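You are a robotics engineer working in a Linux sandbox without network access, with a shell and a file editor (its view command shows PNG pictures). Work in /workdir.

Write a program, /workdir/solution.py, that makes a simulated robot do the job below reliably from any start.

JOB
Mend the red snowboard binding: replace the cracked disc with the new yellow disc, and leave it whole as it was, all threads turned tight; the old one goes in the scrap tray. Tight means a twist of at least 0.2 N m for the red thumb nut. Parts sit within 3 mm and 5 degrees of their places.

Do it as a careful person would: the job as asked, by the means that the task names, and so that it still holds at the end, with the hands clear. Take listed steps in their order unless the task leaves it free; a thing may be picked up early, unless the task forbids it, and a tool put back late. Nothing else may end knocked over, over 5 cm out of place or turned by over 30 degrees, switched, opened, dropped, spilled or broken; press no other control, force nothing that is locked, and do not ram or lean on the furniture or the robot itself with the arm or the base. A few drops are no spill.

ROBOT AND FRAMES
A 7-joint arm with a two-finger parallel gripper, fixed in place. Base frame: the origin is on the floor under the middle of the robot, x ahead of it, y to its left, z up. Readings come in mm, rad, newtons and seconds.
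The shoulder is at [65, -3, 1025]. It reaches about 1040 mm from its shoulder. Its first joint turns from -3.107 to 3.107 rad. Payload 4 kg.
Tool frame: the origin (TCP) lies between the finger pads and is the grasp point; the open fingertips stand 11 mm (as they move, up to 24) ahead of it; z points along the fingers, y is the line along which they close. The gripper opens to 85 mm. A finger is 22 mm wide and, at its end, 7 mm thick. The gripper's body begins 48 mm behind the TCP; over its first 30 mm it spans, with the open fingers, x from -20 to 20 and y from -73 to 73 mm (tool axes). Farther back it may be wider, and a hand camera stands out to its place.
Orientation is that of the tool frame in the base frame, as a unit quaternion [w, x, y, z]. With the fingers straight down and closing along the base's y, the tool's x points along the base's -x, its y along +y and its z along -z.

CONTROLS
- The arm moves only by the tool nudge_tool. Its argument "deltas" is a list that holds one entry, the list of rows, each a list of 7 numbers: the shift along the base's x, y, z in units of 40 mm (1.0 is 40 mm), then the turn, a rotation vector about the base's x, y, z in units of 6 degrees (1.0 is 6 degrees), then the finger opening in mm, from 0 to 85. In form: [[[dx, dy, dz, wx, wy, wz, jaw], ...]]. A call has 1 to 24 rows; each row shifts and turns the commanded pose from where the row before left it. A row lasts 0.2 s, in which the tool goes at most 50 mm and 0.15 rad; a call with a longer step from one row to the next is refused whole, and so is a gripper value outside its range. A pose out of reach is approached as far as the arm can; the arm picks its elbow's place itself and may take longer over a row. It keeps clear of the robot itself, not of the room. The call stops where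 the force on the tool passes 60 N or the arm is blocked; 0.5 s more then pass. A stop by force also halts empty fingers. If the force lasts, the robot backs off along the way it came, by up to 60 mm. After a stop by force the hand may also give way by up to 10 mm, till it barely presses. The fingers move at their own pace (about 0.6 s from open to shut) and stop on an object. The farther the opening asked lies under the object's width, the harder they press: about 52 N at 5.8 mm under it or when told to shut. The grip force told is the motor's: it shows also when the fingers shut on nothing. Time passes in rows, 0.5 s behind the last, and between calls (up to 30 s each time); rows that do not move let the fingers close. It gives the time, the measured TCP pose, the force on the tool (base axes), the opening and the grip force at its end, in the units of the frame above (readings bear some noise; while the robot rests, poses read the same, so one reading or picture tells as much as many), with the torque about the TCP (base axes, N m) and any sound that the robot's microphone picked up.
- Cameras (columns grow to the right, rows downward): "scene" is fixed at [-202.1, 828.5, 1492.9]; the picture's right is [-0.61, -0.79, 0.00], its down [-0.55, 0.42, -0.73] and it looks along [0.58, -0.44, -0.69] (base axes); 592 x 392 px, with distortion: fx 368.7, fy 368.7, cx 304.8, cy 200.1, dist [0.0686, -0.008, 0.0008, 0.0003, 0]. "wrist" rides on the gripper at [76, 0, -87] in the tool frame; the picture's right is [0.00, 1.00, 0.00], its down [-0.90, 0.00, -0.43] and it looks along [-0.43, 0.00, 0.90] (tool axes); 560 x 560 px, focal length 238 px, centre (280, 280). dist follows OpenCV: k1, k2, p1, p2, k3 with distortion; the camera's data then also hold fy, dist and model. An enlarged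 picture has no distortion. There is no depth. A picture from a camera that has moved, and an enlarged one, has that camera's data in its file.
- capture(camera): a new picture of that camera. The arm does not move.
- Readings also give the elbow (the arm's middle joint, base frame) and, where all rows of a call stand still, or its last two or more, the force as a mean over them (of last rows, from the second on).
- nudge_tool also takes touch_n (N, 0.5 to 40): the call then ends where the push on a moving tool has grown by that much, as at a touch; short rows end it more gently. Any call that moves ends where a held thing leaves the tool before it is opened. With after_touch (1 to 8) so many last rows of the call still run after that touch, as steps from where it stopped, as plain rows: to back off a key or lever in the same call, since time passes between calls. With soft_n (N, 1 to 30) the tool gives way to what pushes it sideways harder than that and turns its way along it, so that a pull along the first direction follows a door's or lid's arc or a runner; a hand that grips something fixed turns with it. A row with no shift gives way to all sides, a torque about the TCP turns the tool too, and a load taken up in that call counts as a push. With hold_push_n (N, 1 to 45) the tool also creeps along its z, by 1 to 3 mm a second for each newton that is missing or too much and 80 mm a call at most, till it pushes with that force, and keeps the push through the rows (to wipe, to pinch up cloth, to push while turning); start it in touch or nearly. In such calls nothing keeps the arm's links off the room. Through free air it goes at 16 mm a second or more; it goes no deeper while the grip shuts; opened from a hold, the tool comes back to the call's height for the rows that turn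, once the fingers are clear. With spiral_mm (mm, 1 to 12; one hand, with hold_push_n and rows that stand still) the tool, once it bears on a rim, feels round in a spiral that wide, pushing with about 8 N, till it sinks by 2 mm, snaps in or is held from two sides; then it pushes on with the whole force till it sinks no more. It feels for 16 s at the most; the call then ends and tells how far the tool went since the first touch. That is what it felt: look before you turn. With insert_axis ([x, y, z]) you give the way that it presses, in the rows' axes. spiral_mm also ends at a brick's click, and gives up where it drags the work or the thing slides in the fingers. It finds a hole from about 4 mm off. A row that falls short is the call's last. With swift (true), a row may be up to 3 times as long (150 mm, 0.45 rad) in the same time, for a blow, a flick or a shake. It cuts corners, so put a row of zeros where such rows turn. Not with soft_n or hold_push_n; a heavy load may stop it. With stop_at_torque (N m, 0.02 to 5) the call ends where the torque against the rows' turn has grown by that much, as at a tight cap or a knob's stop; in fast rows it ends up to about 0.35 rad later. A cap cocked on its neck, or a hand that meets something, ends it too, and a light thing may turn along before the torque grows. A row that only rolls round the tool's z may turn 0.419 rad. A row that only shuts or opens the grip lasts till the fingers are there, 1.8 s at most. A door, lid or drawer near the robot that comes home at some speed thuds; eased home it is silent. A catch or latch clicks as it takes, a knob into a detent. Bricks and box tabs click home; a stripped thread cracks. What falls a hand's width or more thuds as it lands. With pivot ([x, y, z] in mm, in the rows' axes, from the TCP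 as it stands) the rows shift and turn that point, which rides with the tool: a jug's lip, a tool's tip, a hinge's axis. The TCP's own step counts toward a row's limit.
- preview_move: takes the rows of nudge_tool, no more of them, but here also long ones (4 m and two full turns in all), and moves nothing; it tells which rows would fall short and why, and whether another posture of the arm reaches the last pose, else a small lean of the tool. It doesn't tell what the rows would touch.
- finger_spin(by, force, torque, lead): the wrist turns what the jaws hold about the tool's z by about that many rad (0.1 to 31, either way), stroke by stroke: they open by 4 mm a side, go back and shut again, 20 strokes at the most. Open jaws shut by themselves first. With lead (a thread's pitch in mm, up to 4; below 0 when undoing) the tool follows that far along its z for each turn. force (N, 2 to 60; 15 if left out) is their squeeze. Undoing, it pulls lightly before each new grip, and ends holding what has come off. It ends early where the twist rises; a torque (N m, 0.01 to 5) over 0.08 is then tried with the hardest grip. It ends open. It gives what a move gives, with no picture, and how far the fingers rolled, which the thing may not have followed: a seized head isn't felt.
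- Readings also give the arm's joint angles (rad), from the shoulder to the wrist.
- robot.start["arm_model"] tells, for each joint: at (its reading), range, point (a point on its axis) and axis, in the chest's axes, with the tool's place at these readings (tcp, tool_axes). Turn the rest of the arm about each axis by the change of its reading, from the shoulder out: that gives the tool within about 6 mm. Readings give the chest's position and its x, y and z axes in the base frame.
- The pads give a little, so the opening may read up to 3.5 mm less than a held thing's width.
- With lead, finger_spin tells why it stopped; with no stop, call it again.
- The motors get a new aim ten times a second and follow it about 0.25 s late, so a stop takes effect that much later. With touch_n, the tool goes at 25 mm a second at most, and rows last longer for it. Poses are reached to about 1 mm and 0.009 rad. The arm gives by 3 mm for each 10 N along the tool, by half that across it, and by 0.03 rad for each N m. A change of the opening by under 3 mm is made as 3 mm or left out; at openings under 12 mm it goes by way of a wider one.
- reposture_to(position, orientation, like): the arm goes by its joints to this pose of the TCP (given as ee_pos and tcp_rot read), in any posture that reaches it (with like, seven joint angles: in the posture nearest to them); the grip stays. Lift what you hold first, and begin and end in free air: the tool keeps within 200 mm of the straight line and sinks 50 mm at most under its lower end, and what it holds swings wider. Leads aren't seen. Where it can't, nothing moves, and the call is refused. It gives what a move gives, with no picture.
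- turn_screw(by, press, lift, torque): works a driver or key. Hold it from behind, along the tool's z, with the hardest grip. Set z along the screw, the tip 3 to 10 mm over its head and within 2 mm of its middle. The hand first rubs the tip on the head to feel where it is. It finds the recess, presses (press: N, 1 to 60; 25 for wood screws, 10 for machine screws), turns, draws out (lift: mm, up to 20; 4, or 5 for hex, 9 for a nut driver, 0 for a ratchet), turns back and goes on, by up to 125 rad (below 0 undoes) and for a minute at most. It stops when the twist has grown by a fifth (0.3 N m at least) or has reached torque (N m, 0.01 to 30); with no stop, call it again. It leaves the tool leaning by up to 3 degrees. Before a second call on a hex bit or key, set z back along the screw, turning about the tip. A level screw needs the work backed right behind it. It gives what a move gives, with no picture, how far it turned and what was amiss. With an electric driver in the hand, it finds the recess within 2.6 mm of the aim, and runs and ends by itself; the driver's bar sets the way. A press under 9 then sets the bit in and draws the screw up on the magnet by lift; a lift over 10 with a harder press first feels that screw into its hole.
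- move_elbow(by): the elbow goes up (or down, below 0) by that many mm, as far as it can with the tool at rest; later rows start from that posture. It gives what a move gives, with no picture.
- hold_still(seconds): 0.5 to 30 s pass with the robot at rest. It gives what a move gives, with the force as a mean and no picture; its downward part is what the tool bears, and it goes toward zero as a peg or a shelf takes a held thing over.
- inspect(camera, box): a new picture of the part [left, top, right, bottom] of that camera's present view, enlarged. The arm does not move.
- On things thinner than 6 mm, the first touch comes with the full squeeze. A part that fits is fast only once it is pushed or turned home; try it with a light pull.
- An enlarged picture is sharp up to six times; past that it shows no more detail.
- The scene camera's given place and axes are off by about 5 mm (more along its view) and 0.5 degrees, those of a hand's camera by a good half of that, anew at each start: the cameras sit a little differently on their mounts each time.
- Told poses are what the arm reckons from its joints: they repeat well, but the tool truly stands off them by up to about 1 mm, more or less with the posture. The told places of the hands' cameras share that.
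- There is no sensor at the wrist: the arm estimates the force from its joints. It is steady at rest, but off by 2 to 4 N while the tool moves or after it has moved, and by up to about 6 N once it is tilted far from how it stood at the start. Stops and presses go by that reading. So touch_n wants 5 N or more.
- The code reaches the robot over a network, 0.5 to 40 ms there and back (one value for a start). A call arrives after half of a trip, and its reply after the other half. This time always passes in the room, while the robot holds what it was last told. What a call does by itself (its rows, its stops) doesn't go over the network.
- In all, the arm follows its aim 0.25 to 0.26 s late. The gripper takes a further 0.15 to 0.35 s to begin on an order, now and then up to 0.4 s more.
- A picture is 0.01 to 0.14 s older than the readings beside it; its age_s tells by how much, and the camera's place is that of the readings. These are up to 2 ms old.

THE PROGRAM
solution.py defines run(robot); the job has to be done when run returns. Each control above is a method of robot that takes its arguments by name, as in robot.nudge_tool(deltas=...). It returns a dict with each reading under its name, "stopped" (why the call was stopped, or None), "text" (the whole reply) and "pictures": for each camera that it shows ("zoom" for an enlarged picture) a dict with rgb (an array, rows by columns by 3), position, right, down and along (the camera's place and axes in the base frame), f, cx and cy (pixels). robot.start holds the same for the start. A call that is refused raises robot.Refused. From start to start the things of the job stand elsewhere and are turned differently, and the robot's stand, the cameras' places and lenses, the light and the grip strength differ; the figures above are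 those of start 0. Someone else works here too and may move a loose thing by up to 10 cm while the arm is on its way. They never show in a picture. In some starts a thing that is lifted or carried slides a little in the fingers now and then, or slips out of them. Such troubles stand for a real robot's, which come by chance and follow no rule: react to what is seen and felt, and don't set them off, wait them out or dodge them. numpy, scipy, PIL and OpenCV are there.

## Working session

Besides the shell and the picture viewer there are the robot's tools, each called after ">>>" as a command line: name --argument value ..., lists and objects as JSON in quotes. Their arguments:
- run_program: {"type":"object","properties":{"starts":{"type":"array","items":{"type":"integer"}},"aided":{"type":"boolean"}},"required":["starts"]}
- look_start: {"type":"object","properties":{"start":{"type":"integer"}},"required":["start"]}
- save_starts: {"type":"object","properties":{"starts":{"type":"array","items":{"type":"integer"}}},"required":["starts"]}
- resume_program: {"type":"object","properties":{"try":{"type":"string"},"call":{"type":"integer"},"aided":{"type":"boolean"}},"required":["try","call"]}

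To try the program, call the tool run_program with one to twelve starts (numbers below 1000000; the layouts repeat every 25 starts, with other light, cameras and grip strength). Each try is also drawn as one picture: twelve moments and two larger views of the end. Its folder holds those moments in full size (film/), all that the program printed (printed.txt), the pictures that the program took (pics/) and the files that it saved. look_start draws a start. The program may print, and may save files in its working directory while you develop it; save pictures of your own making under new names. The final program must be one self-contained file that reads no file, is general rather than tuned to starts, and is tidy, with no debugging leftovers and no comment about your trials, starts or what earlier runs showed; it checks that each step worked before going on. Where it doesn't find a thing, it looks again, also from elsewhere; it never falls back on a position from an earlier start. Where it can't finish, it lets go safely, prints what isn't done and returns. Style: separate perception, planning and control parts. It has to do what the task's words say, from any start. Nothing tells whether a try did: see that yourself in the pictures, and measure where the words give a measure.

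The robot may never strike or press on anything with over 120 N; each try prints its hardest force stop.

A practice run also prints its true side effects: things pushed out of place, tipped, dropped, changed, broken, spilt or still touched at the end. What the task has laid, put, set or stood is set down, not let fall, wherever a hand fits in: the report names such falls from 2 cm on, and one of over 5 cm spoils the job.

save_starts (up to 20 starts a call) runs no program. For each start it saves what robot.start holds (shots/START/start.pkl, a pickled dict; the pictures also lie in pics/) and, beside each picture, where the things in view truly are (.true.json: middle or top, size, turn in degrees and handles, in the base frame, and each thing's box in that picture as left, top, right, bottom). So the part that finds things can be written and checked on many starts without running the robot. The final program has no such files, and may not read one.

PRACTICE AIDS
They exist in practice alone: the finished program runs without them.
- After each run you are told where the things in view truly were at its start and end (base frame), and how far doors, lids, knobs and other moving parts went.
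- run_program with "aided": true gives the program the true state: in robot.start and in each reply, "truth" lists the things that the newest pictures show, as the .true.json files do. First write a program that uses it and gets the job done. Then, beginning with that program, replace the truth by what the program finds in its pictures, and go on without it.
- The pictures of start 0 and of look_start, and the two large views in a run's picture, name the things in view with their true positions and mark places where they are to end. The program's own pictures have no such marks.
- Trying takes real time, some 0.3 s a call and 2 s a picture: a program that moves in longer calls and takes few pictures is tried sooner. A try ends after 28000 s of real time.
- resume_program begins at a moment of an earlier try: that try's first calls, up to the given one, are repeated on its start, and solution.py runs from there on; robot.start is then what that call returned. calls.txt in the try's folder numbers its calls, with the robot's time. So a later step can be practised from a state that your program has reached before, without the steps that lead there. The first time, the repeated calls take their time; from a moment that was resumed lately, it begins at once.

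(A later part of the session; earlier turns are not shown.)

```bash
cd /workdir; ls; ls src dev bak; wc -l src/*.py; cat dev/mk.sh; cat dev/dbg.py
```

```text
bak
dev
pics
runs
shots
solution.py
src
start0
bak:
src_018
src_019

dev:
X0.npy
ba.py
brief.sh
core.py
dbg.py
e1.py
e2.py
e3.py
ed.py
exp.py
fitshape.py
layouts.py
lib.py
lib_old.py
meas.py
mk.sh
mont.py
p1.py
p2.py
p3.py
shape.pkl
shapes.py
t1.py
t10.py
t11.py
t12.py
t2.py
t3.py
t4.py
t5.py
t6.py
t7.py
t8.py
t9.py
track.py
x1.py

src:
a_head.py
b_mesh.py
c_parts.py
cc_grips.py
d_vision.py
e_eyes.py
f_plan.py
g_arm.py
h_job.py
  122 src/a_head.py
   92 src/b_mesh.py
  116 src/c_parts.py
  137 src/cc_grips.py
  301 src/d_vision.py
  103 src/e_eyes.py
  208 src/f_plan.py
  138 src/g_arm.py
  535 src/h_job.py
 1752 total
#!/bin/bash
# mk.sh [files] : sources + given dev files -> solution.py
cd /workdir; python3 - "$@" <<'P'
import sys,glob
t='\n\n'.join(open(f).read().strip('\n')+'\n' for f in sorted(glob.glob('src/*.py'))+sys.argv[1:])
open('solution.py','w').write(t); compile(t,'solution.py','exec')
P
# ---- debugging harness (never part of the final program)
import pickle, time, functools, traceback
np.set_printoptions(suppress=True, linewidth=200, precision=1)
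LOG=open('log.txt','w')
DBG = dict(job=None, n=0, truth={}, depth=0, t0=time.time())
def pp(P): return 'None' if P is None else f"{P[:3,3].round(1)}{rotvec(P).round(1)}".replace('  ',' ')
def say(*a):
    j=DBG['job']; print(f"[{j.arm.reply['time_s']:.0f}]"+' '*DBG['depth'],*a,flush=True,file=LOG)
def state():
    a=DBG['job'].arm; lean,fac=lean_and_facing(a.tool)
    return f"p={a.tool[:3,3]} l={lean[:2].round()} f={fac:.0f} F={a.force.round()} w={a.width}"
TN={'strap':'red strap','highback':'red highback','footbed':'red-striped footbed','thumb nut':'red thumb nut','cracked disc':'cracked disc','yellow disc':'yellow disc','scrap tray':'bind scrap','baseplate':'red baseplate'}
def true_of(part):
    a=DBG['job'].arm; out=[]
    for x in DBG['truth'] or []:
        if x['name'].startswith(TN.get(part.name,'?')):
            out.append((apply(inv(a.frame),x.get('centre',x.get('top'))),x))
    if not out or part.pose is None: return ''
    c,x=min(out,key=lambda o:length(o[0]-part.middle))
    return f"TRUTH-err {(part.middle-c).round(1)} dyaw {wrap(heading((a.frame@part.pose)[:3,0])-x.get('yaw',0),90):.1f} tilt {tilt_of(part.pose):.1f}/{x.get('tilt')}"
class Spy:
    def __init__(s,r): s.r=r; s.start=r.start; s.Refused=r.Refused
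    def __getattr__(s,n):
        f=getattr(s.r,n)
        def g(**k):
            r=f(**k)
            if r.get('truth') and n in('capture','inspect'):
                t=r['truth']; DBG['truth']=t['things'] if isinstance(t,dict) else t
            if n=='move_elbow': say('move_elbow',k,np.degrees(r['joint angles']).round())
            if n not in('capture','inspect','preview_move'):
                ex=[l[:130] for l in r['text'].split('\n') if l and not l.startswith(('time_s','ee_pos','tcp_rot','wrist_','grip_w','grasp_f','joint a','elbow','chest','truth','joints allow','mean force','stops so far'))]; ex=[l.split('; the commanded')[0].replace('changed by as much as was asked','touch') for l in ex]
                if ex and DBG['job']: print(f"[{r['time_s']:.0f}]"+' '*DBG['depth'],'  !',' | '.join(ex).replace('the force on the tool','F'),flush=True,file=LOG)
            return r
        return g
def overlay(views,bodies,name):
    ims=[]
    for v in views:
        im=np.ascontiguousarray((255*(np.clip(v.image[...,:3],0,255)/255)**.8).astype(np.uint8))
        cov=Cover(v,bodies+v.hand())
        if bodies:
            o=Outline(v,*bodies[0],cov)
            for q in o.pixels: cv2.circle(im,tuple(q.round().astype(int).tolist()),1,(0,255,0),-1)
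        ims.append(im)
    cv2.imwrite(name+'.jpg',np.hstack(ims)[...,::-1],[cv2.IMWRITE_JPEG_QUALITY,80])
def dump(tag,views,mesh,pose,others,**extra):
    DBG['n']+=1; name=f"{DBG['n']:03d}_{tag}"; j=DBG['job']
    overlay(views,([(mesh,pose)] if pose is not None else [])+list(others),name)
    pickle.dump(dict(views=[dict(pic=v.pic,pose=v.pose,tool=v.tool,jaw=v.jaw,balance=v.balance) for v in views],pose=pose,frame=j.arm.frame,post=j.reach.post,
        parts=[(p.name,p.pose) for p in j.bench.parts],truth=DBG['truth'],load=j.load and j.load.name,**extra),open(name+'.pkl','wb'))
    return name[:3]
_vi=View.__init__
def _v(s,picture,pose,balance=(1,1,1),tool=None,jaw=None): _vi(s,picture,pose,balance,tool,jaw); s.pic=picture; s.balance=balance; DBG['view']=s
View.__init__=_v
_fit=fit
def fit(*a,**k):
    r=_fit(*a,**k); DBG['fit']=(a[0],a[1],r[0],a[3],r[1],a[2]); return r
_rec=recognise
def recognise(views,mesh,material,others,point,*a,**k):
    t=time.time(); r=_rec(views,mesh,material,others,point,*a,**k); say('recognise',dump('rec',views,mesh,r[0],others,point=point,material=material),np.round(point),pp(r[0]),round(r[1],2),f'{time.time()-t:.0f}s'); return r
_fih=find_in_hand
def find_in_hand(view,mesh,pose,others):
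    r=_fih(view,mesh,pose,others); d=inv(view.tool)@r[0]@inv(pose)@view.tool
    say('in-hand',dump('hand',[view],mesh,r[0],others,start=pose),'moved',pp(d),round(r[1],2)); return r
_spots=spots
def spots(view,mesh,material,others,*a,**k):
    r=_spots(view,mesh,material,others,*a,**k)
    if DBG['job'] and not DBG.get('quiet'): say('spots',dump('spots',[view],mesh,None,[],material=material),[p.round().tolist() for p in r])
    return r
def trace(cls,name,after=None,before=True):
    if not hasattr(cls,name): return
    f=getattr(cls,name)
    @functools.wraps(f)
    def g(s,*a,**k):
        if before: say(name,*[x.name for x in a if isinstance(x,Part)])
        DBG['depth']+=1
        try: r=f(s,*a,**k)
        except Exception as e:
            DBG['depth']-=1
            if not getattr(e,'said',0): say('EXC in',name,repr(e),state()); e.said=1
            raise
        DBG['depth']-=1
        if after: after(s,r,*a)
        return r
    setattr(cls,name,g)
def _conf(s,r,part,*a):
    if 'fit' in DBG and part.pose is not None:
        v,m,p,o,ag,p0=DBG['fit']; say('confirm',part.name,dump('conf',v,m,p,o,start=p0),r,round(ag,2),'moved',np.round(apart(p,p0,m.middle),1),pp(p),true_of(part))
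def _cal(s,r,*a):
    v,m,p,o,ag,p0=DBG['fit']; say('calibrate',dump('cal',v,m,HOME,o),pp(p),round(ag,2),'post',s.reach.post.round(),'z',s.arm.frame[2,3].round(2),true_of(s.bench.baseplate))
trace(Worker,'calibrate',_cal,False); trace(Worker,'confirm',_conf,False)
trace(Worker,'search',lambda s,r,p,*a:say('found',pp(p.pose),true_of(p))); trace(Worker,'bring')
trace(Worker,'take',lambda s,r,p,t:say('take',r,'cost',round(t.cost),state(),'goal',pp(t.goal)),False)
trace(Worker,'sight_load',lambda s,r:say('  load',pp(s.load.pose),true_of(s.load)),False)
trace(Worker,'let_go',lambda s,r,*a:say('let go',state()),False)
for n in ('press','is_held_down','tighten','feel'): trace(Arm,n,lambda s,r,*a,n=n:say(n,np.round(r,1) if n=='feel' else r,state()),False)
def _tr(s,r,*a):
    sag=s.reach.elbow_sag(s.tool,apply(inv(s.frame),s.reply['elbow']))
    if sag>20: say('sag',round(sag),np.degrees(s.reply['joint angles']).round(),state())
trace(Arm,'travel',_tr,False)
trace(Worker,'find_tray',lambda s,r:say('tray',pp(s.bench.tray.pose),true_of(s.bench.tray)))
trace(Job,'lower_into',lambda s,r,*a:say('lower_into',r,state()),False)
_ji=Job.__init__
def _j(s,robot): _ji(s,robot); DBG['job']=s
Job.__init__=_j
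_run=run
def run(robot):
    try: _run(Spy(robot))
    except Exception: traceback.print_exc(); traceback.print_exc(file=LOG)
    print('real',round(time.time()-DBG['t0']),'cpu',round(time.process_time()))
for n in ('lift','set_down'): trace(Worker,n,lambda s,r,*a,n=n:r or say(n,'FAILED',state()),False)
for n in ('start_thread','screw_on','seat','click_home'): trace(Job,n,lambda s,r,*a,n=n:say(n,r if r else 'FAILED'),False)
trace(Job,'measure_baseplate',lambda s,r:say('baseplate',pp(s.bench.baseplate.pose)),False)
trace(Worker,'put_aside')
_so=Planner.stopover
def _s(s,part,goals):
    t=time.time(); r=_so(s,part,goals); say('STOPOVER',part.name,pp(part.pose),'->',r and (pp(r.goal),pp(r.grip.pose),round(r.cost)),f'{time.time()-t:.0f}s'); return r
Planner.stopover=_s
```

```bash
cd /workdir; cat src/a_head.py src/cc_grips.py
```

```text
"""Replace the cracked disc of the red snowboard binding by the yellow one.

Lengths are in mm, angles in degrees, poses are 4 x 4 matrices.  The bench frame has its origin
on the board's top under the middle of the disc, x toward the heel, y toward the nose and z up.
Each part is modelled in that frame as it sits in the whole binding, so "in place" is the identity.
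"""
from collections import namedtuple
from functools import cached_property, lru_cache, partial

import cv2
import numpy as np
from scipy.interpolate import CubicSpline
from scipy.spatial import cKDTree
from scipy.spatial.transform import Rotation


class Trouble(Exception):
    """A step did not work and could not be put right."""


class Slipped(Exception):
    """The part is no longer in the fingers."""


# ================================================================ geometry

HOME = np.eye(4)


def shift(x=0.0, y=0.0, z=0.0):
    pose = np.eye(4)
    pose[:3, 3] = x, y, z
    return pose


def spin(vector):
    """Rotation by a rotation vector given in degrees."""
    pose = np.eye(4)
    pose[:3, :3] = cv2.Rodrigues(np.radians(np.array(vector, float)))[0]
    return pose


def rot_x(angle):
    return spin((angle, 0, 0))


def rot_y(angle):
    return spin((0, angle, 0))


def rot_z(angle):
    return spin((0, 0, angle))


def yaws(period, step=15):
    return [rot_z(yaw) for yaw in range(0, period, step)]


def all_turns(count=72, step=24):
    """Turns spread evenly over all the ways in which a thing can lie."""
    return [rot_z(yaw) @ rot_y(np.degrees(np.arccos(1 - (2 * k + 1) / count))) @ rot_z(137.5 * k)
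            for k in range(count) for yaw in range(0, 360, step)]


def screw(values):
    """The pose made of a shift and a rotation vector, six numbers in all."""
    return shift(*values[:3]) @ spin(values[3:])


def inv(pose):
    return np.linalg.inv(pose)


def apply(pose, points):
    return np.asarray(points, float) @ pose[:3, :3].T + pose[:3, 3]


def about(point, turn):
    """The rotation `turn` made about a point."""
    return shift(*point) @ turn @ shift(*-np.asarray(point, float))


def rotvec(pose):
    return Rotation.from_matrix(pose[:3, :3]).as_rotvec(degrees=True)


def length(vector):
    return float(np.linalg.norm(vector))


def unit(vectors):
    vectors = np.asarray(vectors, float)
    return vectors / np.maximum(np.linalg.norm(vectors, axis=-1, keepdims=True), 1e-9)


def heading(vector):
    return float(np.degrees(np.arctan2(vector[1], vector[0])))


def tilt_of(pose):
    return float(np.degrees(np.arccos(np.clip(pose[2, 2], -1, 1))))


def wrap(angle, period=360):
    return (angle + period / 2) % period - period / 2


def raised(pose, height):
    return shift(0, 0, height) @ pose


def backed(tool, distance):
    return tool @ shift(0, 0, -distance)


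def apart(first, second, point=(0, 0, 0)):
    """How far two poses differ: in mm at a point of theirs, and in degrees."""
    return length(apply(first, point) - apply(second, point)), length(rotvec(first @ inv(second)))


def within(first, second, distance, angle, point=(0, 0, 0)):
    return bool(np.all(np.less(apart(first, second, point), (distance, angle))))
# ================================================================ the parts and the ways to hold them

DOWNWARD = np.diag([1.0, -1.0, -1.0, 1.0])
Grip = namedtuple("Grip", "pose width opening cost")


def hand_pose(point, facing, tilt=0.0):
    """Fingers down with the camera's side toward `facing`, the tips swung that way by `tilt`."""
    return shift(*point) @ rot_z(facing) @ rot_y(-tilt) @ DOWNWARD


def swung(pose, width, opening, swings, cost=0):
    """A grip, also swung about the line along which the fingers close, and with the camera on the other side."""
    return [Grip(pose @ about((0, 0, 5), rot_y(swing)) @ rot_z(flip), width, opening, cost + abs(swing) + flip / 20)
            for swing in swings for flip in (0, 180)]


def low_grip(floor, facing, tilt, width, opening, cost):
    """A grip on something low, with the pads' lowest corner at the height `floor`."""
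    pose = hand_pose((0, 0, floor), facing, tilt) @ shift(np.clip(tilt / 2.5, -10, 10), 0, -tip_reach(width))
    return Grip(pose, width, opening, cost + abs(tilt))


def wall_grips(places):
    """Grips from all round on a thin wall, at places given by a point, the wall's normal and its thickness."""
    grips = []
    for point, normal, width in places:
        across = shift(*point) @ rot_z(heading(normal) - 90) @ rot_x(np.degrees(np.arcsin(unit(normal)[2])))
        grips += [Grip(backed(across @ rot_y(swing) @ rot_z(flip), tip_reach(width) - 9), width, width + 15, 0)
                  for swing in range(0, 360, 8) for flip in (0, 180)]
    return grips


def strap_grips():
    return swung(hand_pose((STRAP_X, 0, 90), 90), 43.5, 62, (0, -15, 15, -30, 30, -45, 45))


def strap_wall_grips():
    legs = [((STRAP_X + x, side * y, z), (0, side, up), width) for side in (1, -1) for x in (-5, 5)
            for y, z, up, width in ((60.1, 50, 0.16, 7), (62.5, 33, 0, 3.6))]
    return wall_grips(legs + [((STRAP_X + x, 0, 90.3), (0, 0, 1), 7) for x in (-15, 15)])


def highback_grips():
    grips = []
    for side in (1, -1):
        wing = shift(89.3, -36.7 * side, 112.6) @ spin((23.4 * side, -4.7, 0)) @ hand_pose((0, 0, 0), 62 * side)
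        grips += swung(wing, 6, 30, (0, -8, 8, -16, 16, -30, 30, -45, 45), cost=1 - side)
    return grips


def highback_wall_grips():
    wings = [((x, side * y, z), (out, side, down), 5) for side in (1, -1)
             for x, y, z, out, down in ((52, 61.3, 50, 0.22, 0), (58, 59.6, 50, 0.4, 0), (66, 55.2, 58, 0.8, -0.06),
                                        (81, 46, 92, 1.45, -0.2))]
    tabs = [((HIGHBACK_X, side * SOCKET_Y, 33), (0, 1, 0), 3.6) for side in (1, -1)]
    return wall_grips(wings + tabs + [((102, 0, 125), (1, 0, -0.16), 5), ((90, 0, 45), (1, 0, -0.16), 5)])


def footbed_grips():
    return swung(hand_pose((10, 0, 37), 0), 54, 74, (0, -15, 15, -30, 30, -45, 45))


def baseplate_grips():
    return [grip for x in (STRAP_X, HIGHBACK_X) for side in (1, -1)
            for grip in swung(hand_pose((x, side * SOCKET_Y, 45), 0), 12.6, 26, (0, -15, 15))]


def disc_grips():
    tilts = (0, 10, 20, 25, 30, 35, 40, 45, 50, -15, -30)
    return ([low_grip(FLANGE_TOP + 1, facing, tilt, 30, 43, 0) for facing in (0, 180) for tilt in tilts]
            + [low_grip(FLANGE_TOP - 0.5, facing + askew, tilt, 80, 85, 20 + abs(askew))
               for facing in (90, 270) for askew in (0, -15, 15) for tilt in tilts])


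def nut_grips(tilts):
    return [low_grip(1.8, facing, tilt, 24, 36, 0) for facing in range(0, 360, 30) for tilt in tilts]


class Part:
    """A thing of the job, where it belongs, and what is known of it now."""

    def __init__(self, name, mesh, material, pose=HOME, grips=(), spare_grips=(), twins=(HOME,), park=None,
                 entry=0.0, slack=9.0):
        self.name, self.mesh, self.material = name, mesh, material
        self.grips = list(grips)                # those with which it can be fitted
        self.spare_grips = list(spare_grips)    # those that serve only to stand it up
        self.twins = list(twins)                # turns after which it looks the same
        self.home = HOME if pose is None else pose
        self.park = park        # where it waits while the binding is open
        self.entry = entry      # how high over its place it first meets what takes it
        self.slack = slack      # how far it can slide down in the fingers and still be held
        self.pose = pose        # None while it has not been found
        self.fast = pose is not None
        self.sighting = None    # a grip, and how far a fit from there is off

    @property
    def middle(self):
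        return apply(self.pose, self.mesh.middle)

    def height_over(self, goal):
        return self.middle[2] - apply(goal, self.mesh.middle)[2]

    def is_over_home(self):
        """Whether it is in or just over its place."""
        return length((self.middle - apply(self.home, self.mesh.middle))[:2]) < 6 and tilt_of(self.pose) < 12


class Bench:
    """All that is known of the workplace."""

    def __init__(self):
        self.board = Part("board", joined([(bench_mesh(), HOME), (studs_mesh(), HOME)]), DECK)
        self.baseplate = Part("baseplate", baseplate_mesh(), RED, grips=baseplate_grips())
        self.strap = Part("strap", strap_mesh(), RED, HOME, strap_grips(), strap_wall_grips(),
                          (HOME, about((STRAP_X, 0, 0), rot_z(180))), shift(105, -160, -18.2), entry=15, slack=22)
        self.highback = Part("highback", highback_mesh(), RED, HOME, highback_grips(), highback_wall_grips(),
                             park=shift(-152.7, -160, -35.5), entry=15, slack=24)
        self.footbed = Part("footbed", footbed_mesh(), RED, HOME, footbed_grips(), park=shift(0, 135, -5), entry=9, slack=18)
        self.nuts = [Part("thumb nut", nut_mesh(), RED, shift(x, 0, BAR_TOP), nut_grips([0]),
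                          nut_grips([20, 35, 45, 55, -20, -35, -45]), (HOME, about((0, 0, 5), rot_x(180))),
                          shift(5, y, 0), entry=6) for x, y in ((STUD_X, -115), (-STUD_X, -175))]
        self.old_disc = Part("cracked disc", disc_mesh(BEIGE), BEIGE, HOME, disc_grips(), entry=23)
        self.new_disc = Part("yellow disc", disc_mesh(YELLOW), YELLOW, None, disc_grips(), entry=23)
        self.tray = Part("scrap tray", tray_mesh(), PALE, None)
        self.binding = [self.baseplate, self.old_disc, *self.nuts, self.footbed, self.highback, self.strap]
        self.parts = [self.board, *self.binding, self.new_disc, self.tray]

    def neighbours(self, part):
        """The loose parts near a part, the nearest first."""
        gaps = {other: np.linalg.norm((apply(other.pose, other.mesh.cloud) - part.middle)[:, :2], axis=1).min()
                for other in (*self.nuts, self.strap, self.footbed, self.highback) if other is not part and not other.fast}
        return sorted((other for other in gaps if gaps[other] < part.mesh.radius + 70), key=gaps.get)

    def bodies(self, *without):
        """The placed meshes of all parts but these."""
        return [(part.mesh, part.pose) for part in self.parts if part.pose is not None and part not in without]
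```

```bash
cd /workdir; cat src/h_job.py
```

```text
# ================================================================ control: looking, holding and carrying

BENCH_LEVEL = 770.0     # a first guess; the pictures and a touch tell the true height
LOOKOUTS = [(60, 380), (130, 170), (0, 0), (130, -180), (-110, -180), (-110, 170), (100, 560), (0, -400)]
STRAIGHT_ON = [(0, -5), (0, -20), (0, 10), (0, 20), (0, 30)]
FROM_ASIDE = np.array([(55, -20), (55, 12), (40, 15), (25, 20), (15, 25), (10, 30)])


def on_table(points):
    return (points[..., 0] > -200) & (points[..., 0] < 340) & (points[..., 1] > -500) & (points[..., 1] < 650)


class Worker:
    """Finds parts, takes them, carries them and sets them down, and deals with what goes wrong in that."""

    def __init__(self, robot):
        self.arm, self.bench = Arm(robot), Bench()
        self.reach, self.eyes = self.arm.reach, Eyes(self.arm)
        self.planner = Planner(self.bench, self.reach)
        self.load = self.grip = self.hold = None

    # ---------------------------------------------------------------- moving

    def go(self, goal, jaw=None):
        """Take the tool to a pose, over whatever lies between; an empty hand opens to `jaw` on the way."""
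        if jaw is not None and not self.load:
            self.arm.jaw = jaw
        jaws = self.arm.width, self.arm.width if self.load else self.arm.jaw
        corners = self.planner.way(self.arm.aim, goal, jaws, self.load, self.hold)
        self.arm.travel(corners, 25 if self.load else 36)
        self.follow()

    def follow(self):
        """Check that the load is still in the fingers, and note where that puts it."""
        if self.load:
            self.load.pose = self.arm.tool @ inv(self.hold)
            if self.arm.width < max(self.grip.width - 12, 2.5):
                raise Slipped

    def face(self, point, distance, angles=STRAIGHT_ON):
        """Aim the hand camera at a point, if the arm can."""
        tool = self.planner.viewpoint(self.eyes.mount, np.array(point, float), distance, angles, self.load)
        if tool is not None:
            self.go(tool, 85)
        return tool is not None

    # ---------------------------------------------------------------- the first look

    def survey(self):
        """Find the binding, make it the frame of all that follows, and calibrate the hand camera on it."""
        whole = joined([(part.mesh, part.pose) for part in self.bench.binding])
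        self.arm.reframe(self.spot_binding(whole))
        self.arm.travel([raised(self.arm.aim, max(260 - self.arm.aim[2, 3], 0))], 36)
        side, views = np.sign(self.reach.twist(self.arm.aim)) or 1, []
        for turn, distance, pitch in ((100 * side, 280, -5), (0, 240, -20), (-100 * side, 260, -5)):
            if not self.face((0, 0, 40), distance, [(turn, pitch), (turn, -5), (0.7 * turn, 5)]):
                raise Trouble("the binding is out of reach")
            views.append(self.eyes.wrist(whole.points, 12 if views else 50))
            if len(views) == 1:
                self.reframe(recognise(views, whole, RED, [], whole.middle, [rot_z(yaw) for yaw in (-8, 0, 8)],
                                       [30, 30, 30, 0.05, 0.05, 9])[0], views)
        self.calibrate(whole, views, 0, 20)
        self.calibrate(whole, views, self.touch_board(), 0.01)
        self.eyes.balance = grey_balance(views, [(whole, HOME)])

    def spot_binding(self, whole):
        """The binding's rough pose, from the scene camera or else from a sweep of the hand camera."""
        def in_reach(points):
            return np.linalg.norm(points[..., :2] - self.reach.post[:2], axis=-1) < 900

        pose = find_binding(self.eyes.scene(), whole, BENCH_LEVEL, in_reach)
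        first = self.reach.outward(self.arm.tool[:3, 3])
        for swing in (0, 25, 50, 25, 0, -25, -50):
            if pose is not None:
                return pose
            point = apply(shift(*self.reach.post[:2]) @ rot_z(first + swing), (560, 0, BENCH_LEVEL))
            self.arm.travel(list(self.reach.viewpoints(self.eyes.mount, point, 450, [(0, 10), (0, 20)]))[:1], 36)
            pose = find_binding(self.eyes.wrist(), whole, BENCH_LEVEL, in_reach)
        raise Trouble("the red binding is nowhere to be seen")

    def reframe(self, frame, views):
        self.arm.reframe(frame)
        for view in views:
            view.pose, view.tool = inv(frame) @ view.pose, inv(frame) @ view.tool

    def calibrate(self, whole, views, level, doubt):
        pose, agreement, correction = fit(views, whole, shift(0, 0, level), [], [20, 20, doubt, 0.05, 0.05, 5], 10,
                                          pivot=shift(0, 0, level), camera_spread=[3, 3, 8, 0.5, 0.5, 0.5])
        if agreement < SURE:
            raise Trouble("the red binding does not look as it should")
        self.eyes.mount = self.eyes.mount @ correction
        self.reframe(shift(*pose[:3, 3]) @ rot_z(heading(pose[:3, 0])), views)

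    def touch_board(self):
        """The height of the board's top, felt with the shut fingers beside the binding."""
        tool = hand_pose((0, -120, tip_reach(0)), lean_and_facing(self.arm.aim)[1])
        self.go(raised(tool, 40), 0)
        for _ in range(3):
            self.arm.feel(raised(tool, -22))
            level = self.arm.tool[2, 3] - tool[2, 3]
            if level < 20:
                break
        self.arm.move(raised(self.arm.tool, 30))
        return level

    # ---------------------------------------------------------------- finding parts

    def confirm(self, part, spread=ON_LEVEL, sure=SURE):
        """Look from here whether a part lies about where it was; if so, note its exact pose."""
        view, others = self.eyes.wrist(apply(part.pose, part.mesh.points), 20), self.bench.bodies(part)
        pose, agreement, _ = fit([view], part.mesh, part.pose, others, spread, min(part.mesh.radius / 3, 9))
        if agreement > sure:
            part.pose = pose
        return agreement > sure

    def look_at(self, part, spread=ON_LEVEL):
        return self.face(part.middle, 170 + part.mesh.radius) and self.confirm(part, spread)

    def locate(self, part):
        """Look at a part where it should be, and search for it if it is not there."""
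        if not self.look_at(part):
            self.search(part)

    def sweep(self, part):
        """Look over the table, first where a part was last; yields the spots that have its colour."""
        last, tried = np.array(LOOKOUTS[0]) if part.pose is None else part.middle[:2], []
        part.pose, part.fast = None, False
        for place in [None] * bool(self.load) + [last] + sorted(LOOKOUTS, key=lambda place: length(last - place)):
            if place is None or self.face((*place, 0), 360):
                view, others = self.eyes.wrist(), self.bench.bodies()
                for point in spots(view, part.mesh, part.material, others, -10, on_table):
                    point = first_met(view, others, point)
                    if all(length(point - other) > 15 for other in tried):
                        tried.append(point)
                        yield point

    def find_tray(self):
        tray = self.bench.tray
        for point in self.sweep(tray):
            view = self.eyes.wrist([point], 1.5 * tray.mesh.radius)
            pose, agreement = recognise([view], tray.mesh, PALE, self.bench.bodies(), point, yaws(180),
                                        ON_LEVEL, TABLE + tray.mesh.middle[2])
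            if agreement > SURE_OF_TRAY and on_table(pose[:3, 3]):
                tray.pose = pose
                return
        raise Trouble("the scrap tray is nowhere to be found")

    def search(self, part):
        """Find a part anew; of poses that look alike, the upright one nearest to its last counts."""
        last = HOME if part.pose is None else part.pose
        if not any(self.examine(part, point) for point in self.sweep(part)):
            raise Trouble(f"the {part.name} is nowhere to be found")
        part.pose = min((part.pose @ twin for twin in part.twins), key=lambda pose: 3 * tilt_of(pose) + apart(pose, last)[1])

    def examine(self, part, point):
        """Look at a spot from two sides and see whether the part lies there."""
        views = []
        for side in (-1, 1) if self.reach.twist(self.arm.aim) < 0 else (1, -1):
            if self.face(point, 190 + part.mesh.radius, FROM_ASIDE * (side, 1)):
                views.append(self.eyes.wrist([point], 1.3 * part.mesh.radius + 20))
        if not views:
            return False
        evidence = views, part.mesh, part.material, self.bench.bodies(), point
        pose, agreement = recognise(*evidence, yaws(360), UPRIGHT)
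        if agreement < CERTAIN:
            fallen, better = recognise_anyhow(*evidence)
            if better > agreement + 0.04:
                pose, agreement = fallen, better
        part.pose = pose if agreement > SURE else None
        return agreement > SURE

    def sight_load(self):
        """See how the load sits in the fingers now; returns whether it was seen there."""
        part, error = self.load, HOME
        if part.sighting and within(part.sighting[0], self.hold, 15, 12):
            error = part.sighting[1]
        view = self.eyes.wrist(apply(part.pose, part.mesh.points))
        self.follow()
        pose, agreement = find_in_hand(view, part.mesh, part.pose @ error, self.bench.bodies(part))
        if agreement > SURE_IN_HAND:
            self.hold = error @ inv(pose) @ view.tool
            self.follow()
        return agreement > SURE_IN_HAND

    def learn_sighting(self):
        """While the load still sits in its place, see how far a fit from this side is off."""
        part = self.load
        view = self.eyes.wrist(apply(part.pose, part.mesh.points))
        pose, agreement = find_in_hand(view, part.mesh, part.pose, self.bench.bodies(part))
        if agreement > SURE_IN_HAND:
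            part.sighting = self.hold, inv(part.pose) @ pose

    # ---------------------------------------------------------------- taking and setting down

    def take(self, part, transfer):
        """Shut the fingers on a part; False if it is not where the transfer was planned for."""
        grip, planned = transfer.grip, part.pose
        self.go(backed(part.pose @ grip.pose, STAND_OFF), grip.opening)
        if not part.fast:
            if not self.confirm(part):
                self.search(part)
            if not within(part.pose, planned, 8, 8, grip.pose[:3, 3]):
                return False
            self.go(backed(part.pose @ grip.pose, STAND_OFF), grip.opening)
        tool = part.pose @ grip.pose
        self.arm.settle(backed(tool, 35))
        if self.arm.feel(tool, 9) < 3 or self.arm.feel(tool, 12) < 3:
            self.arm.set_jaw(0)
            self.arm.rest()
            if abs(self.arm.width - grip.width) < 4 and self.arm.width > 2.5:
                self.load, self.grip, self.hold = part, grip, inv(part.pose) @ self.arm.tool
                return True
        self.let_go(grip.opening)
        self.search(part)
        return False

    def let_go(self, opening):
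        self.load = None
        self.arm.ease()
        self.arm.set_jaw(opening)
        self.arm.move(backed(self.arm.aim, STAND_OFF), 15)

    def hover(self, goal, height):
        """Hold the load exactly over a goal, however it may have slid on the way."""
        self.go(raised(goal, height + self.load.slack - 3) @ self.hold)
        for _ in range(4):
            self.sight_load()
            if within(self.load.pose, raised(goal, height), 0.6, 0.5, self.load.mesh.middle):
                break
            if self.arm.feel(raised(goal, height) @ self.hold, 10) < 3:
                self.arm.settle(raised(goal, height) @ self.hold)
            self.follow()

    def set_down(self, goal):
        """Lower the load till it stands and let go; returns whether it stays so."""
        part = self.load
        self.go(raised(goal, part.slack + 3) @ self.hold)
        self.sight_load()
        self.arm.feel(raised(goal, 8) @ self.hold, 10)
        for _ in range(3):
            self.arm.feel(raised(goal, -6) @ self.hold, 6)
            self.follow()
            if part.height_over(goal) < 4:
                part.pose = goal
                break
        self.let_go(self.grip.opening)
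        if not self.confirm(part):
            self.locate(part)
        return within(part.pose, goal, 12, 12, part.mesh.middle)

    def carry_on(self, goals):
        """The goal to which the load can be brought most easily as it is held now, or None."""
        transfer = self.planner.transfer(self.load, self.load.pose, goals, [self.grip._replace(pose=self.hold)], held=True)
        return transfer and transfer.goal

    def put_aside(self):
        """Set the load down in a free place, or else where it is."""
        part = self.load
        goal = self.carry_on(self.planner.stands(part))
        if goal is None:
            goal = raised(part.pose, TABLE - apply(part.pose, part.mesh.points)[:, 2].min())
            self.arm.feel(goal @ self.hold)
            self.follow()
            self.let_go(self.grip.opening)
            self.locate(part)
        else:
            self.set_down(goal)
        return False

    def bring(self, part, goals, finish, free=None):
        """Take a part, `free` it and do `finish` with it at one of the goals; begin anew as often as that fails."""
        for _ in range(8):
            direct = self.planner.transfer(part, part.pose, goals, part.grips)
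            transfer = direct or self.planner.stopover(part, goals)
            if transfer is None:
                self.make_room(part)
                continue
            try:
                if self.take(part, transfer) and (free or self.lift)(part):
                    if not direct:
                        self.set_down(transfer.goal)
                    elif finish(transfer.goal):
                        return
            except Slipped:
                part.pose = self.arm.tool @ inv(self.hold)
                self.let_go(self.grip.opening)
                self.search(part)
        raise Trouble(f"the {part.name} could not be brought to its place")

    def make_room(self, part):
        """Move away the nearest loose part that may be in the hand's way."""
        for other in self.bench.neighbours(part):
            away = [pose for pose in self.planner.stands(other)
                    if length(apply(pose, other.mesh.middle) - part.middle) > other.mesh.radius + 90]
            if self.planner.transfer(other, other.pose, away, other.grips):
                self.bring(other, away, self.set_down)
                return
        raise Trouble(f"the {part.name} lies where the hand cannot take it")

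    def lift(self, part):
        """Draw the load straight up out of whatever holds it; returns whether it came."""
        if part.fast:
            self.learn_sighting()
        start, rise, pace = self.arm.aim, 12, 6
        if part.is_over_home():
            rise, pace = max(max(part.entry + 4, 19) - part.height_over(part.home), rise), 3
        self.arm.sounds.clear()
        self.arm.move(raised(start, rise), pace)
        self.follow()
        if self.arm.tool[2, 3] > start[2, 3] + rise - 5 and (self.sight_load() or self.arm.heard("pop") or not part.fast):
            part.fast = False
            return True
        self.arm.ease()
        self.arm.feel(start)
        part.pose = start @ inv(self.hold)
        self.let_go(self.grip.opening)
        self.locate(part)
        return False

    def give_up(self):
        """Set down what is in the fingers and take the hand away."""
        try:
            if self.load:
                self.put_aside()
        except (Trouble, Slipped):
            if self.load:
                self.let_go(self.grip.opening)
        self.arm.move(raised(self.arm.tool, max(220 - self.arm.tool[2, 3], 0)), touch_n=15)


# ================================================================ control: the job

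NUT_TORQUE = 0.35
NUT_GRIP = 26.0     # height of the TCP over the underside of a nut that is turned


class Job(Worker):
    """The steps of the repair."""

    def steps(self):
        bench = self.bench
        clipped = [bench.strap, bench.highback, bench.footbed]
        yield "find the binding", self.survey
        yield "find the scrap tray", self.find_tray
        yield "find the yellow disc", partial(self.search, bench.new_disc)
        for part in clipped:
            yield f"take off the {part.name}", partial(self.bring, part, [part.park], self.set_down)
        yield "note how the baseplate lies", self.note_baseplate
        for nut in bench.nuts:
            yield "take off a thumb nut", partial(self.bring, nut, [nut.park], self.set_down, self.unscrew)
        yield "put the cracked disc in the scrap tray", self.scrap_old_disc
        yield "keep the baseplate in its place", self.straighten_baseplate
        yield "fit the yellow disc", partial(self.bring, bench.new_disc, [HOME, rot_z(180)], self.seat)
        yield "keep the baseplate straight", self.straighten_baseplate
        for nut in bench.nuts:
            homes = [nut.home @ turn for turn in yaws(360, 30)]
            yield "tighten a thumb nut", partial(self.bring, nut, homes, self.screw_on, self.unscrew)
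        yield "see how the baseplate lies", self.measure_baseplate
        for part in reversed(clipped):
            yield f"click the {part.name} home", lambda part=part: self.bring(part, [bench.baseplate.pose], self.click_home)
        yield "check the mended binding", self.check

    # ---------------------------------------------------------------- the baseplate, which is loose without the nuts

    def note_baseplate(self):
        """See how far a fit of the baseplate is off while it is still clamped."""
        plate = self.bench.baseplate
        self.locate(plate)
        plate.sighting, plate.pose = (HOME, plate.pose), HOME

    def measure_baseplate(self):
        plate = self.bench.baseplate
        self.locate(plate)
        plate.pose = plate.pose @ inv(plate.sighting[1])

    def straighten_baseplate(self):
        plate = self.bench.baseplate
        for _ in range(3):
            self.measure_baseplate()
            if within(plate.pose, HOME, 1.3, 2):
                return
            plate.fast = True
            self.bring(plate, [HOME], self.slide_to, lambda _: True)

    def slide_to(self, goal):
        self.arm.feel(goal @ self.hold, 15)
        self.follow()
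        self.let_go(self.grip.opening)
        return True

    # ---------------------------------------------------------------- the nuts

    def unscrew(self, nut):
        """Turn the nut in the fingers off its stud, if it is on one, and lift it."""
        if nut.is_over_home():
            self.hold = hand_pose((0, 0, NUT_GRIP), 0)
            for stroke in range(14):
                if stroke:
                    self.regrip(-WIDEST_TWIST)
                self.arm.roll_to(WIDEST_TWIST, 0.9)
                if (stroke > 4 or not nut.fast) and not self.arm.is_held_down():
                    break
            self.follow()
            nut.fast = False
        return self.lift(nut)

    def regrip(self, twist, point=None):
        """Open, roll back, and shut on the nut again, there or with the TCP at `point`."""
        self.arm.set_jaw(34)
        if point is not None:
            self.arm.settle(hand_pose(point, lean_and_facing(self.arm.aim)[1]))
        self.arm.roll_to(twist)
        self.arm.set_jaw(0)

    def start_thread(self, goal):
        """Set the nut on its stud and give it one stroke; returns whether the thread has taken it."""
        nut = self.load
        goal = goal @ rot_z(self.reach.outward(goal[:3, 3]) + WIDEST_TWIST - lean_and_facing(goal @ self.hold)[1])
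        self.hover(goal, nut.entry + 5)
        for _ in range(2):
            if self.arm.feel(raised(goal, nut.entry - 3) @ self.hold, 6) < 6:
                break
        start = raised(self.arm.aim, -1.5)
        self.arm.send([about(goal[:3, 3], rot_z(-angle)) @ start for angle in np.arange(0, 2 * WIDEST_TWIST + 1, 8)])
        return self.arm.is_held_down()

    def screw_on(self, goal):
        """Run the nut down its stud and tighten it; returns whether it got tight at the bottom."""
        nut = self.load
        if not any(self.start_thread(goal) for _ in range(4)):
            return self.put_aside()
        for stroke in range(6):
            self.regrip(WIDEST_TWIST, None if stroke else apply(goal, (0, 0, nut.entry - 0.5 + NUT_GRIP)))
            if self.arm.roll_to(-WIDEST_TWIST, -0.9, stop_at_torque=0.3):
                break
        tight = self.arm.tighten(NUT_TORQUE) and self.arm.tool[2, 3] < goal[2, 3] + NUT_GRIP + 3
        nut.pose, nut.fast = goal, tight
        self.let_go(self.grip.opening)
        if not tight:
            self.locate(nut)
        return tight

    # ---------------------------------------------------------------- the discs

    def scrap_old_disc(self):
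        tray, disc = self.bench.tray, self.bench.old_disc
        for _ in range(4):
            self.bring(disc, self.tray_places(), self.lay_in_tray)
            if not self.confirm(tray, sure=SURE_OF_TRAY):
                self.find_tray()
            if length(disc.middle - tray.middle) < 32:
                return
        raise Trouble("the cracked disc does not stay in the scrap tray")

    def tray_places(self):
        return [self.bench.tray.pose @ shift(0, 0, 3.5) @ turn for turn in yaws(360, 30)]

    def lay_in_tray(self, goal):
        """Bring the load over the tray, follow the tray if it has been moved, and set the load down."""
        tray = self.bench.tray
        for _ in range(3):
            self.go(raised(goal, 38) @ self.hold)
            if not self.confirm(tray, sure=SURE_OF_TRAY):
                self.find_tray()
            if length((tray.pose - goal)[:2, 3]) < 5:
                self.set_down(goal)
                return True
            goal = self.carry_on(self.tray_places())
            if goal is None:
                break
        self.put_aside()
        return True

    def lower_into(self, goal):
        """Feel the load into what takes it; returns whether it went in."""
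        for _ in range(2):
            gap = self.arm.feel(raised(goal, -5) @ self.hold) - 5
            if gap < 3.5:
                break
        if gap > 3.5:
            self.arm.rest(5, hold_push_n=10, spiral_mm=3.5, insert_axis=[0, 0, -1])
            self.arm.ease()
        self.follow()
        return self.load.height_over(goal) < 3.5

    def seat(self, goal):
        """Put the disc over the studs; returns whether it lies flat in the baseplate."""
        disc = self.load
        for _ in range(4):
            self.hover(goal, disc.entry + 4)
            if self.lower_into(goal):
                disc.pose = goal
                self.let_go(self.grip.opening)
                if not self.look_at(disc):
                    self.search(disc)
                seated = within(disc.pose, goal, 2.5, 4)
                disc.pose = goal if seated else disc.pose
                return seated
            self.arm.move(raised(self.arm.tool, 15))
        return self.put_aside()

    # ---------------------------------------------------------------- the parts that click in

    def click_home(self, goal):
        """Press the load into its place; returns whether it clicked."""
        part = self.load
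        for yaw in (0, 0, 1.5, -1.5, 0):
            self.hover(about(apply(goal, part.mesh.middle), rot_z(yaw)) @ goal, part.entry + 4)
            self.arm.sounds.clear()
            if self.lower_into(goal) and self.arm.press():
                part.pose, part.fast = goal, True
                self.let_go(self.grip.opening)
                return True
            self.arm.move(raised(self.arm.tool, part.entry + 6), 5)
        return self.put_aside()

    def check(self):
        """See that all stands as it should, with the hand well clear of it."""
        bench = self.bench
        for part in (bench.strap, bench.highback, bench.footbed):
            if not (self.look_at(part) and within(part.pose, HOME, 3, 5, part.mesh.middle)):
                raise Trouble(f"the {part.name} is not seen in its place")


def run(robot):
    job = Job(robot)
    steps = list(job.steps())
    for done, (_, step) in enumerate(steps):
        try:
            step()
        except (Trouble, robot.Refused) as trouble:
            job.give_up()
            print(f"Stopped: {trouble}. Not done: " + "; ".join(name for name, _ in steps[done:]) + ".")
            return
    print("The binding is mended and the cracked disc lies in the scrap tray.")
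```

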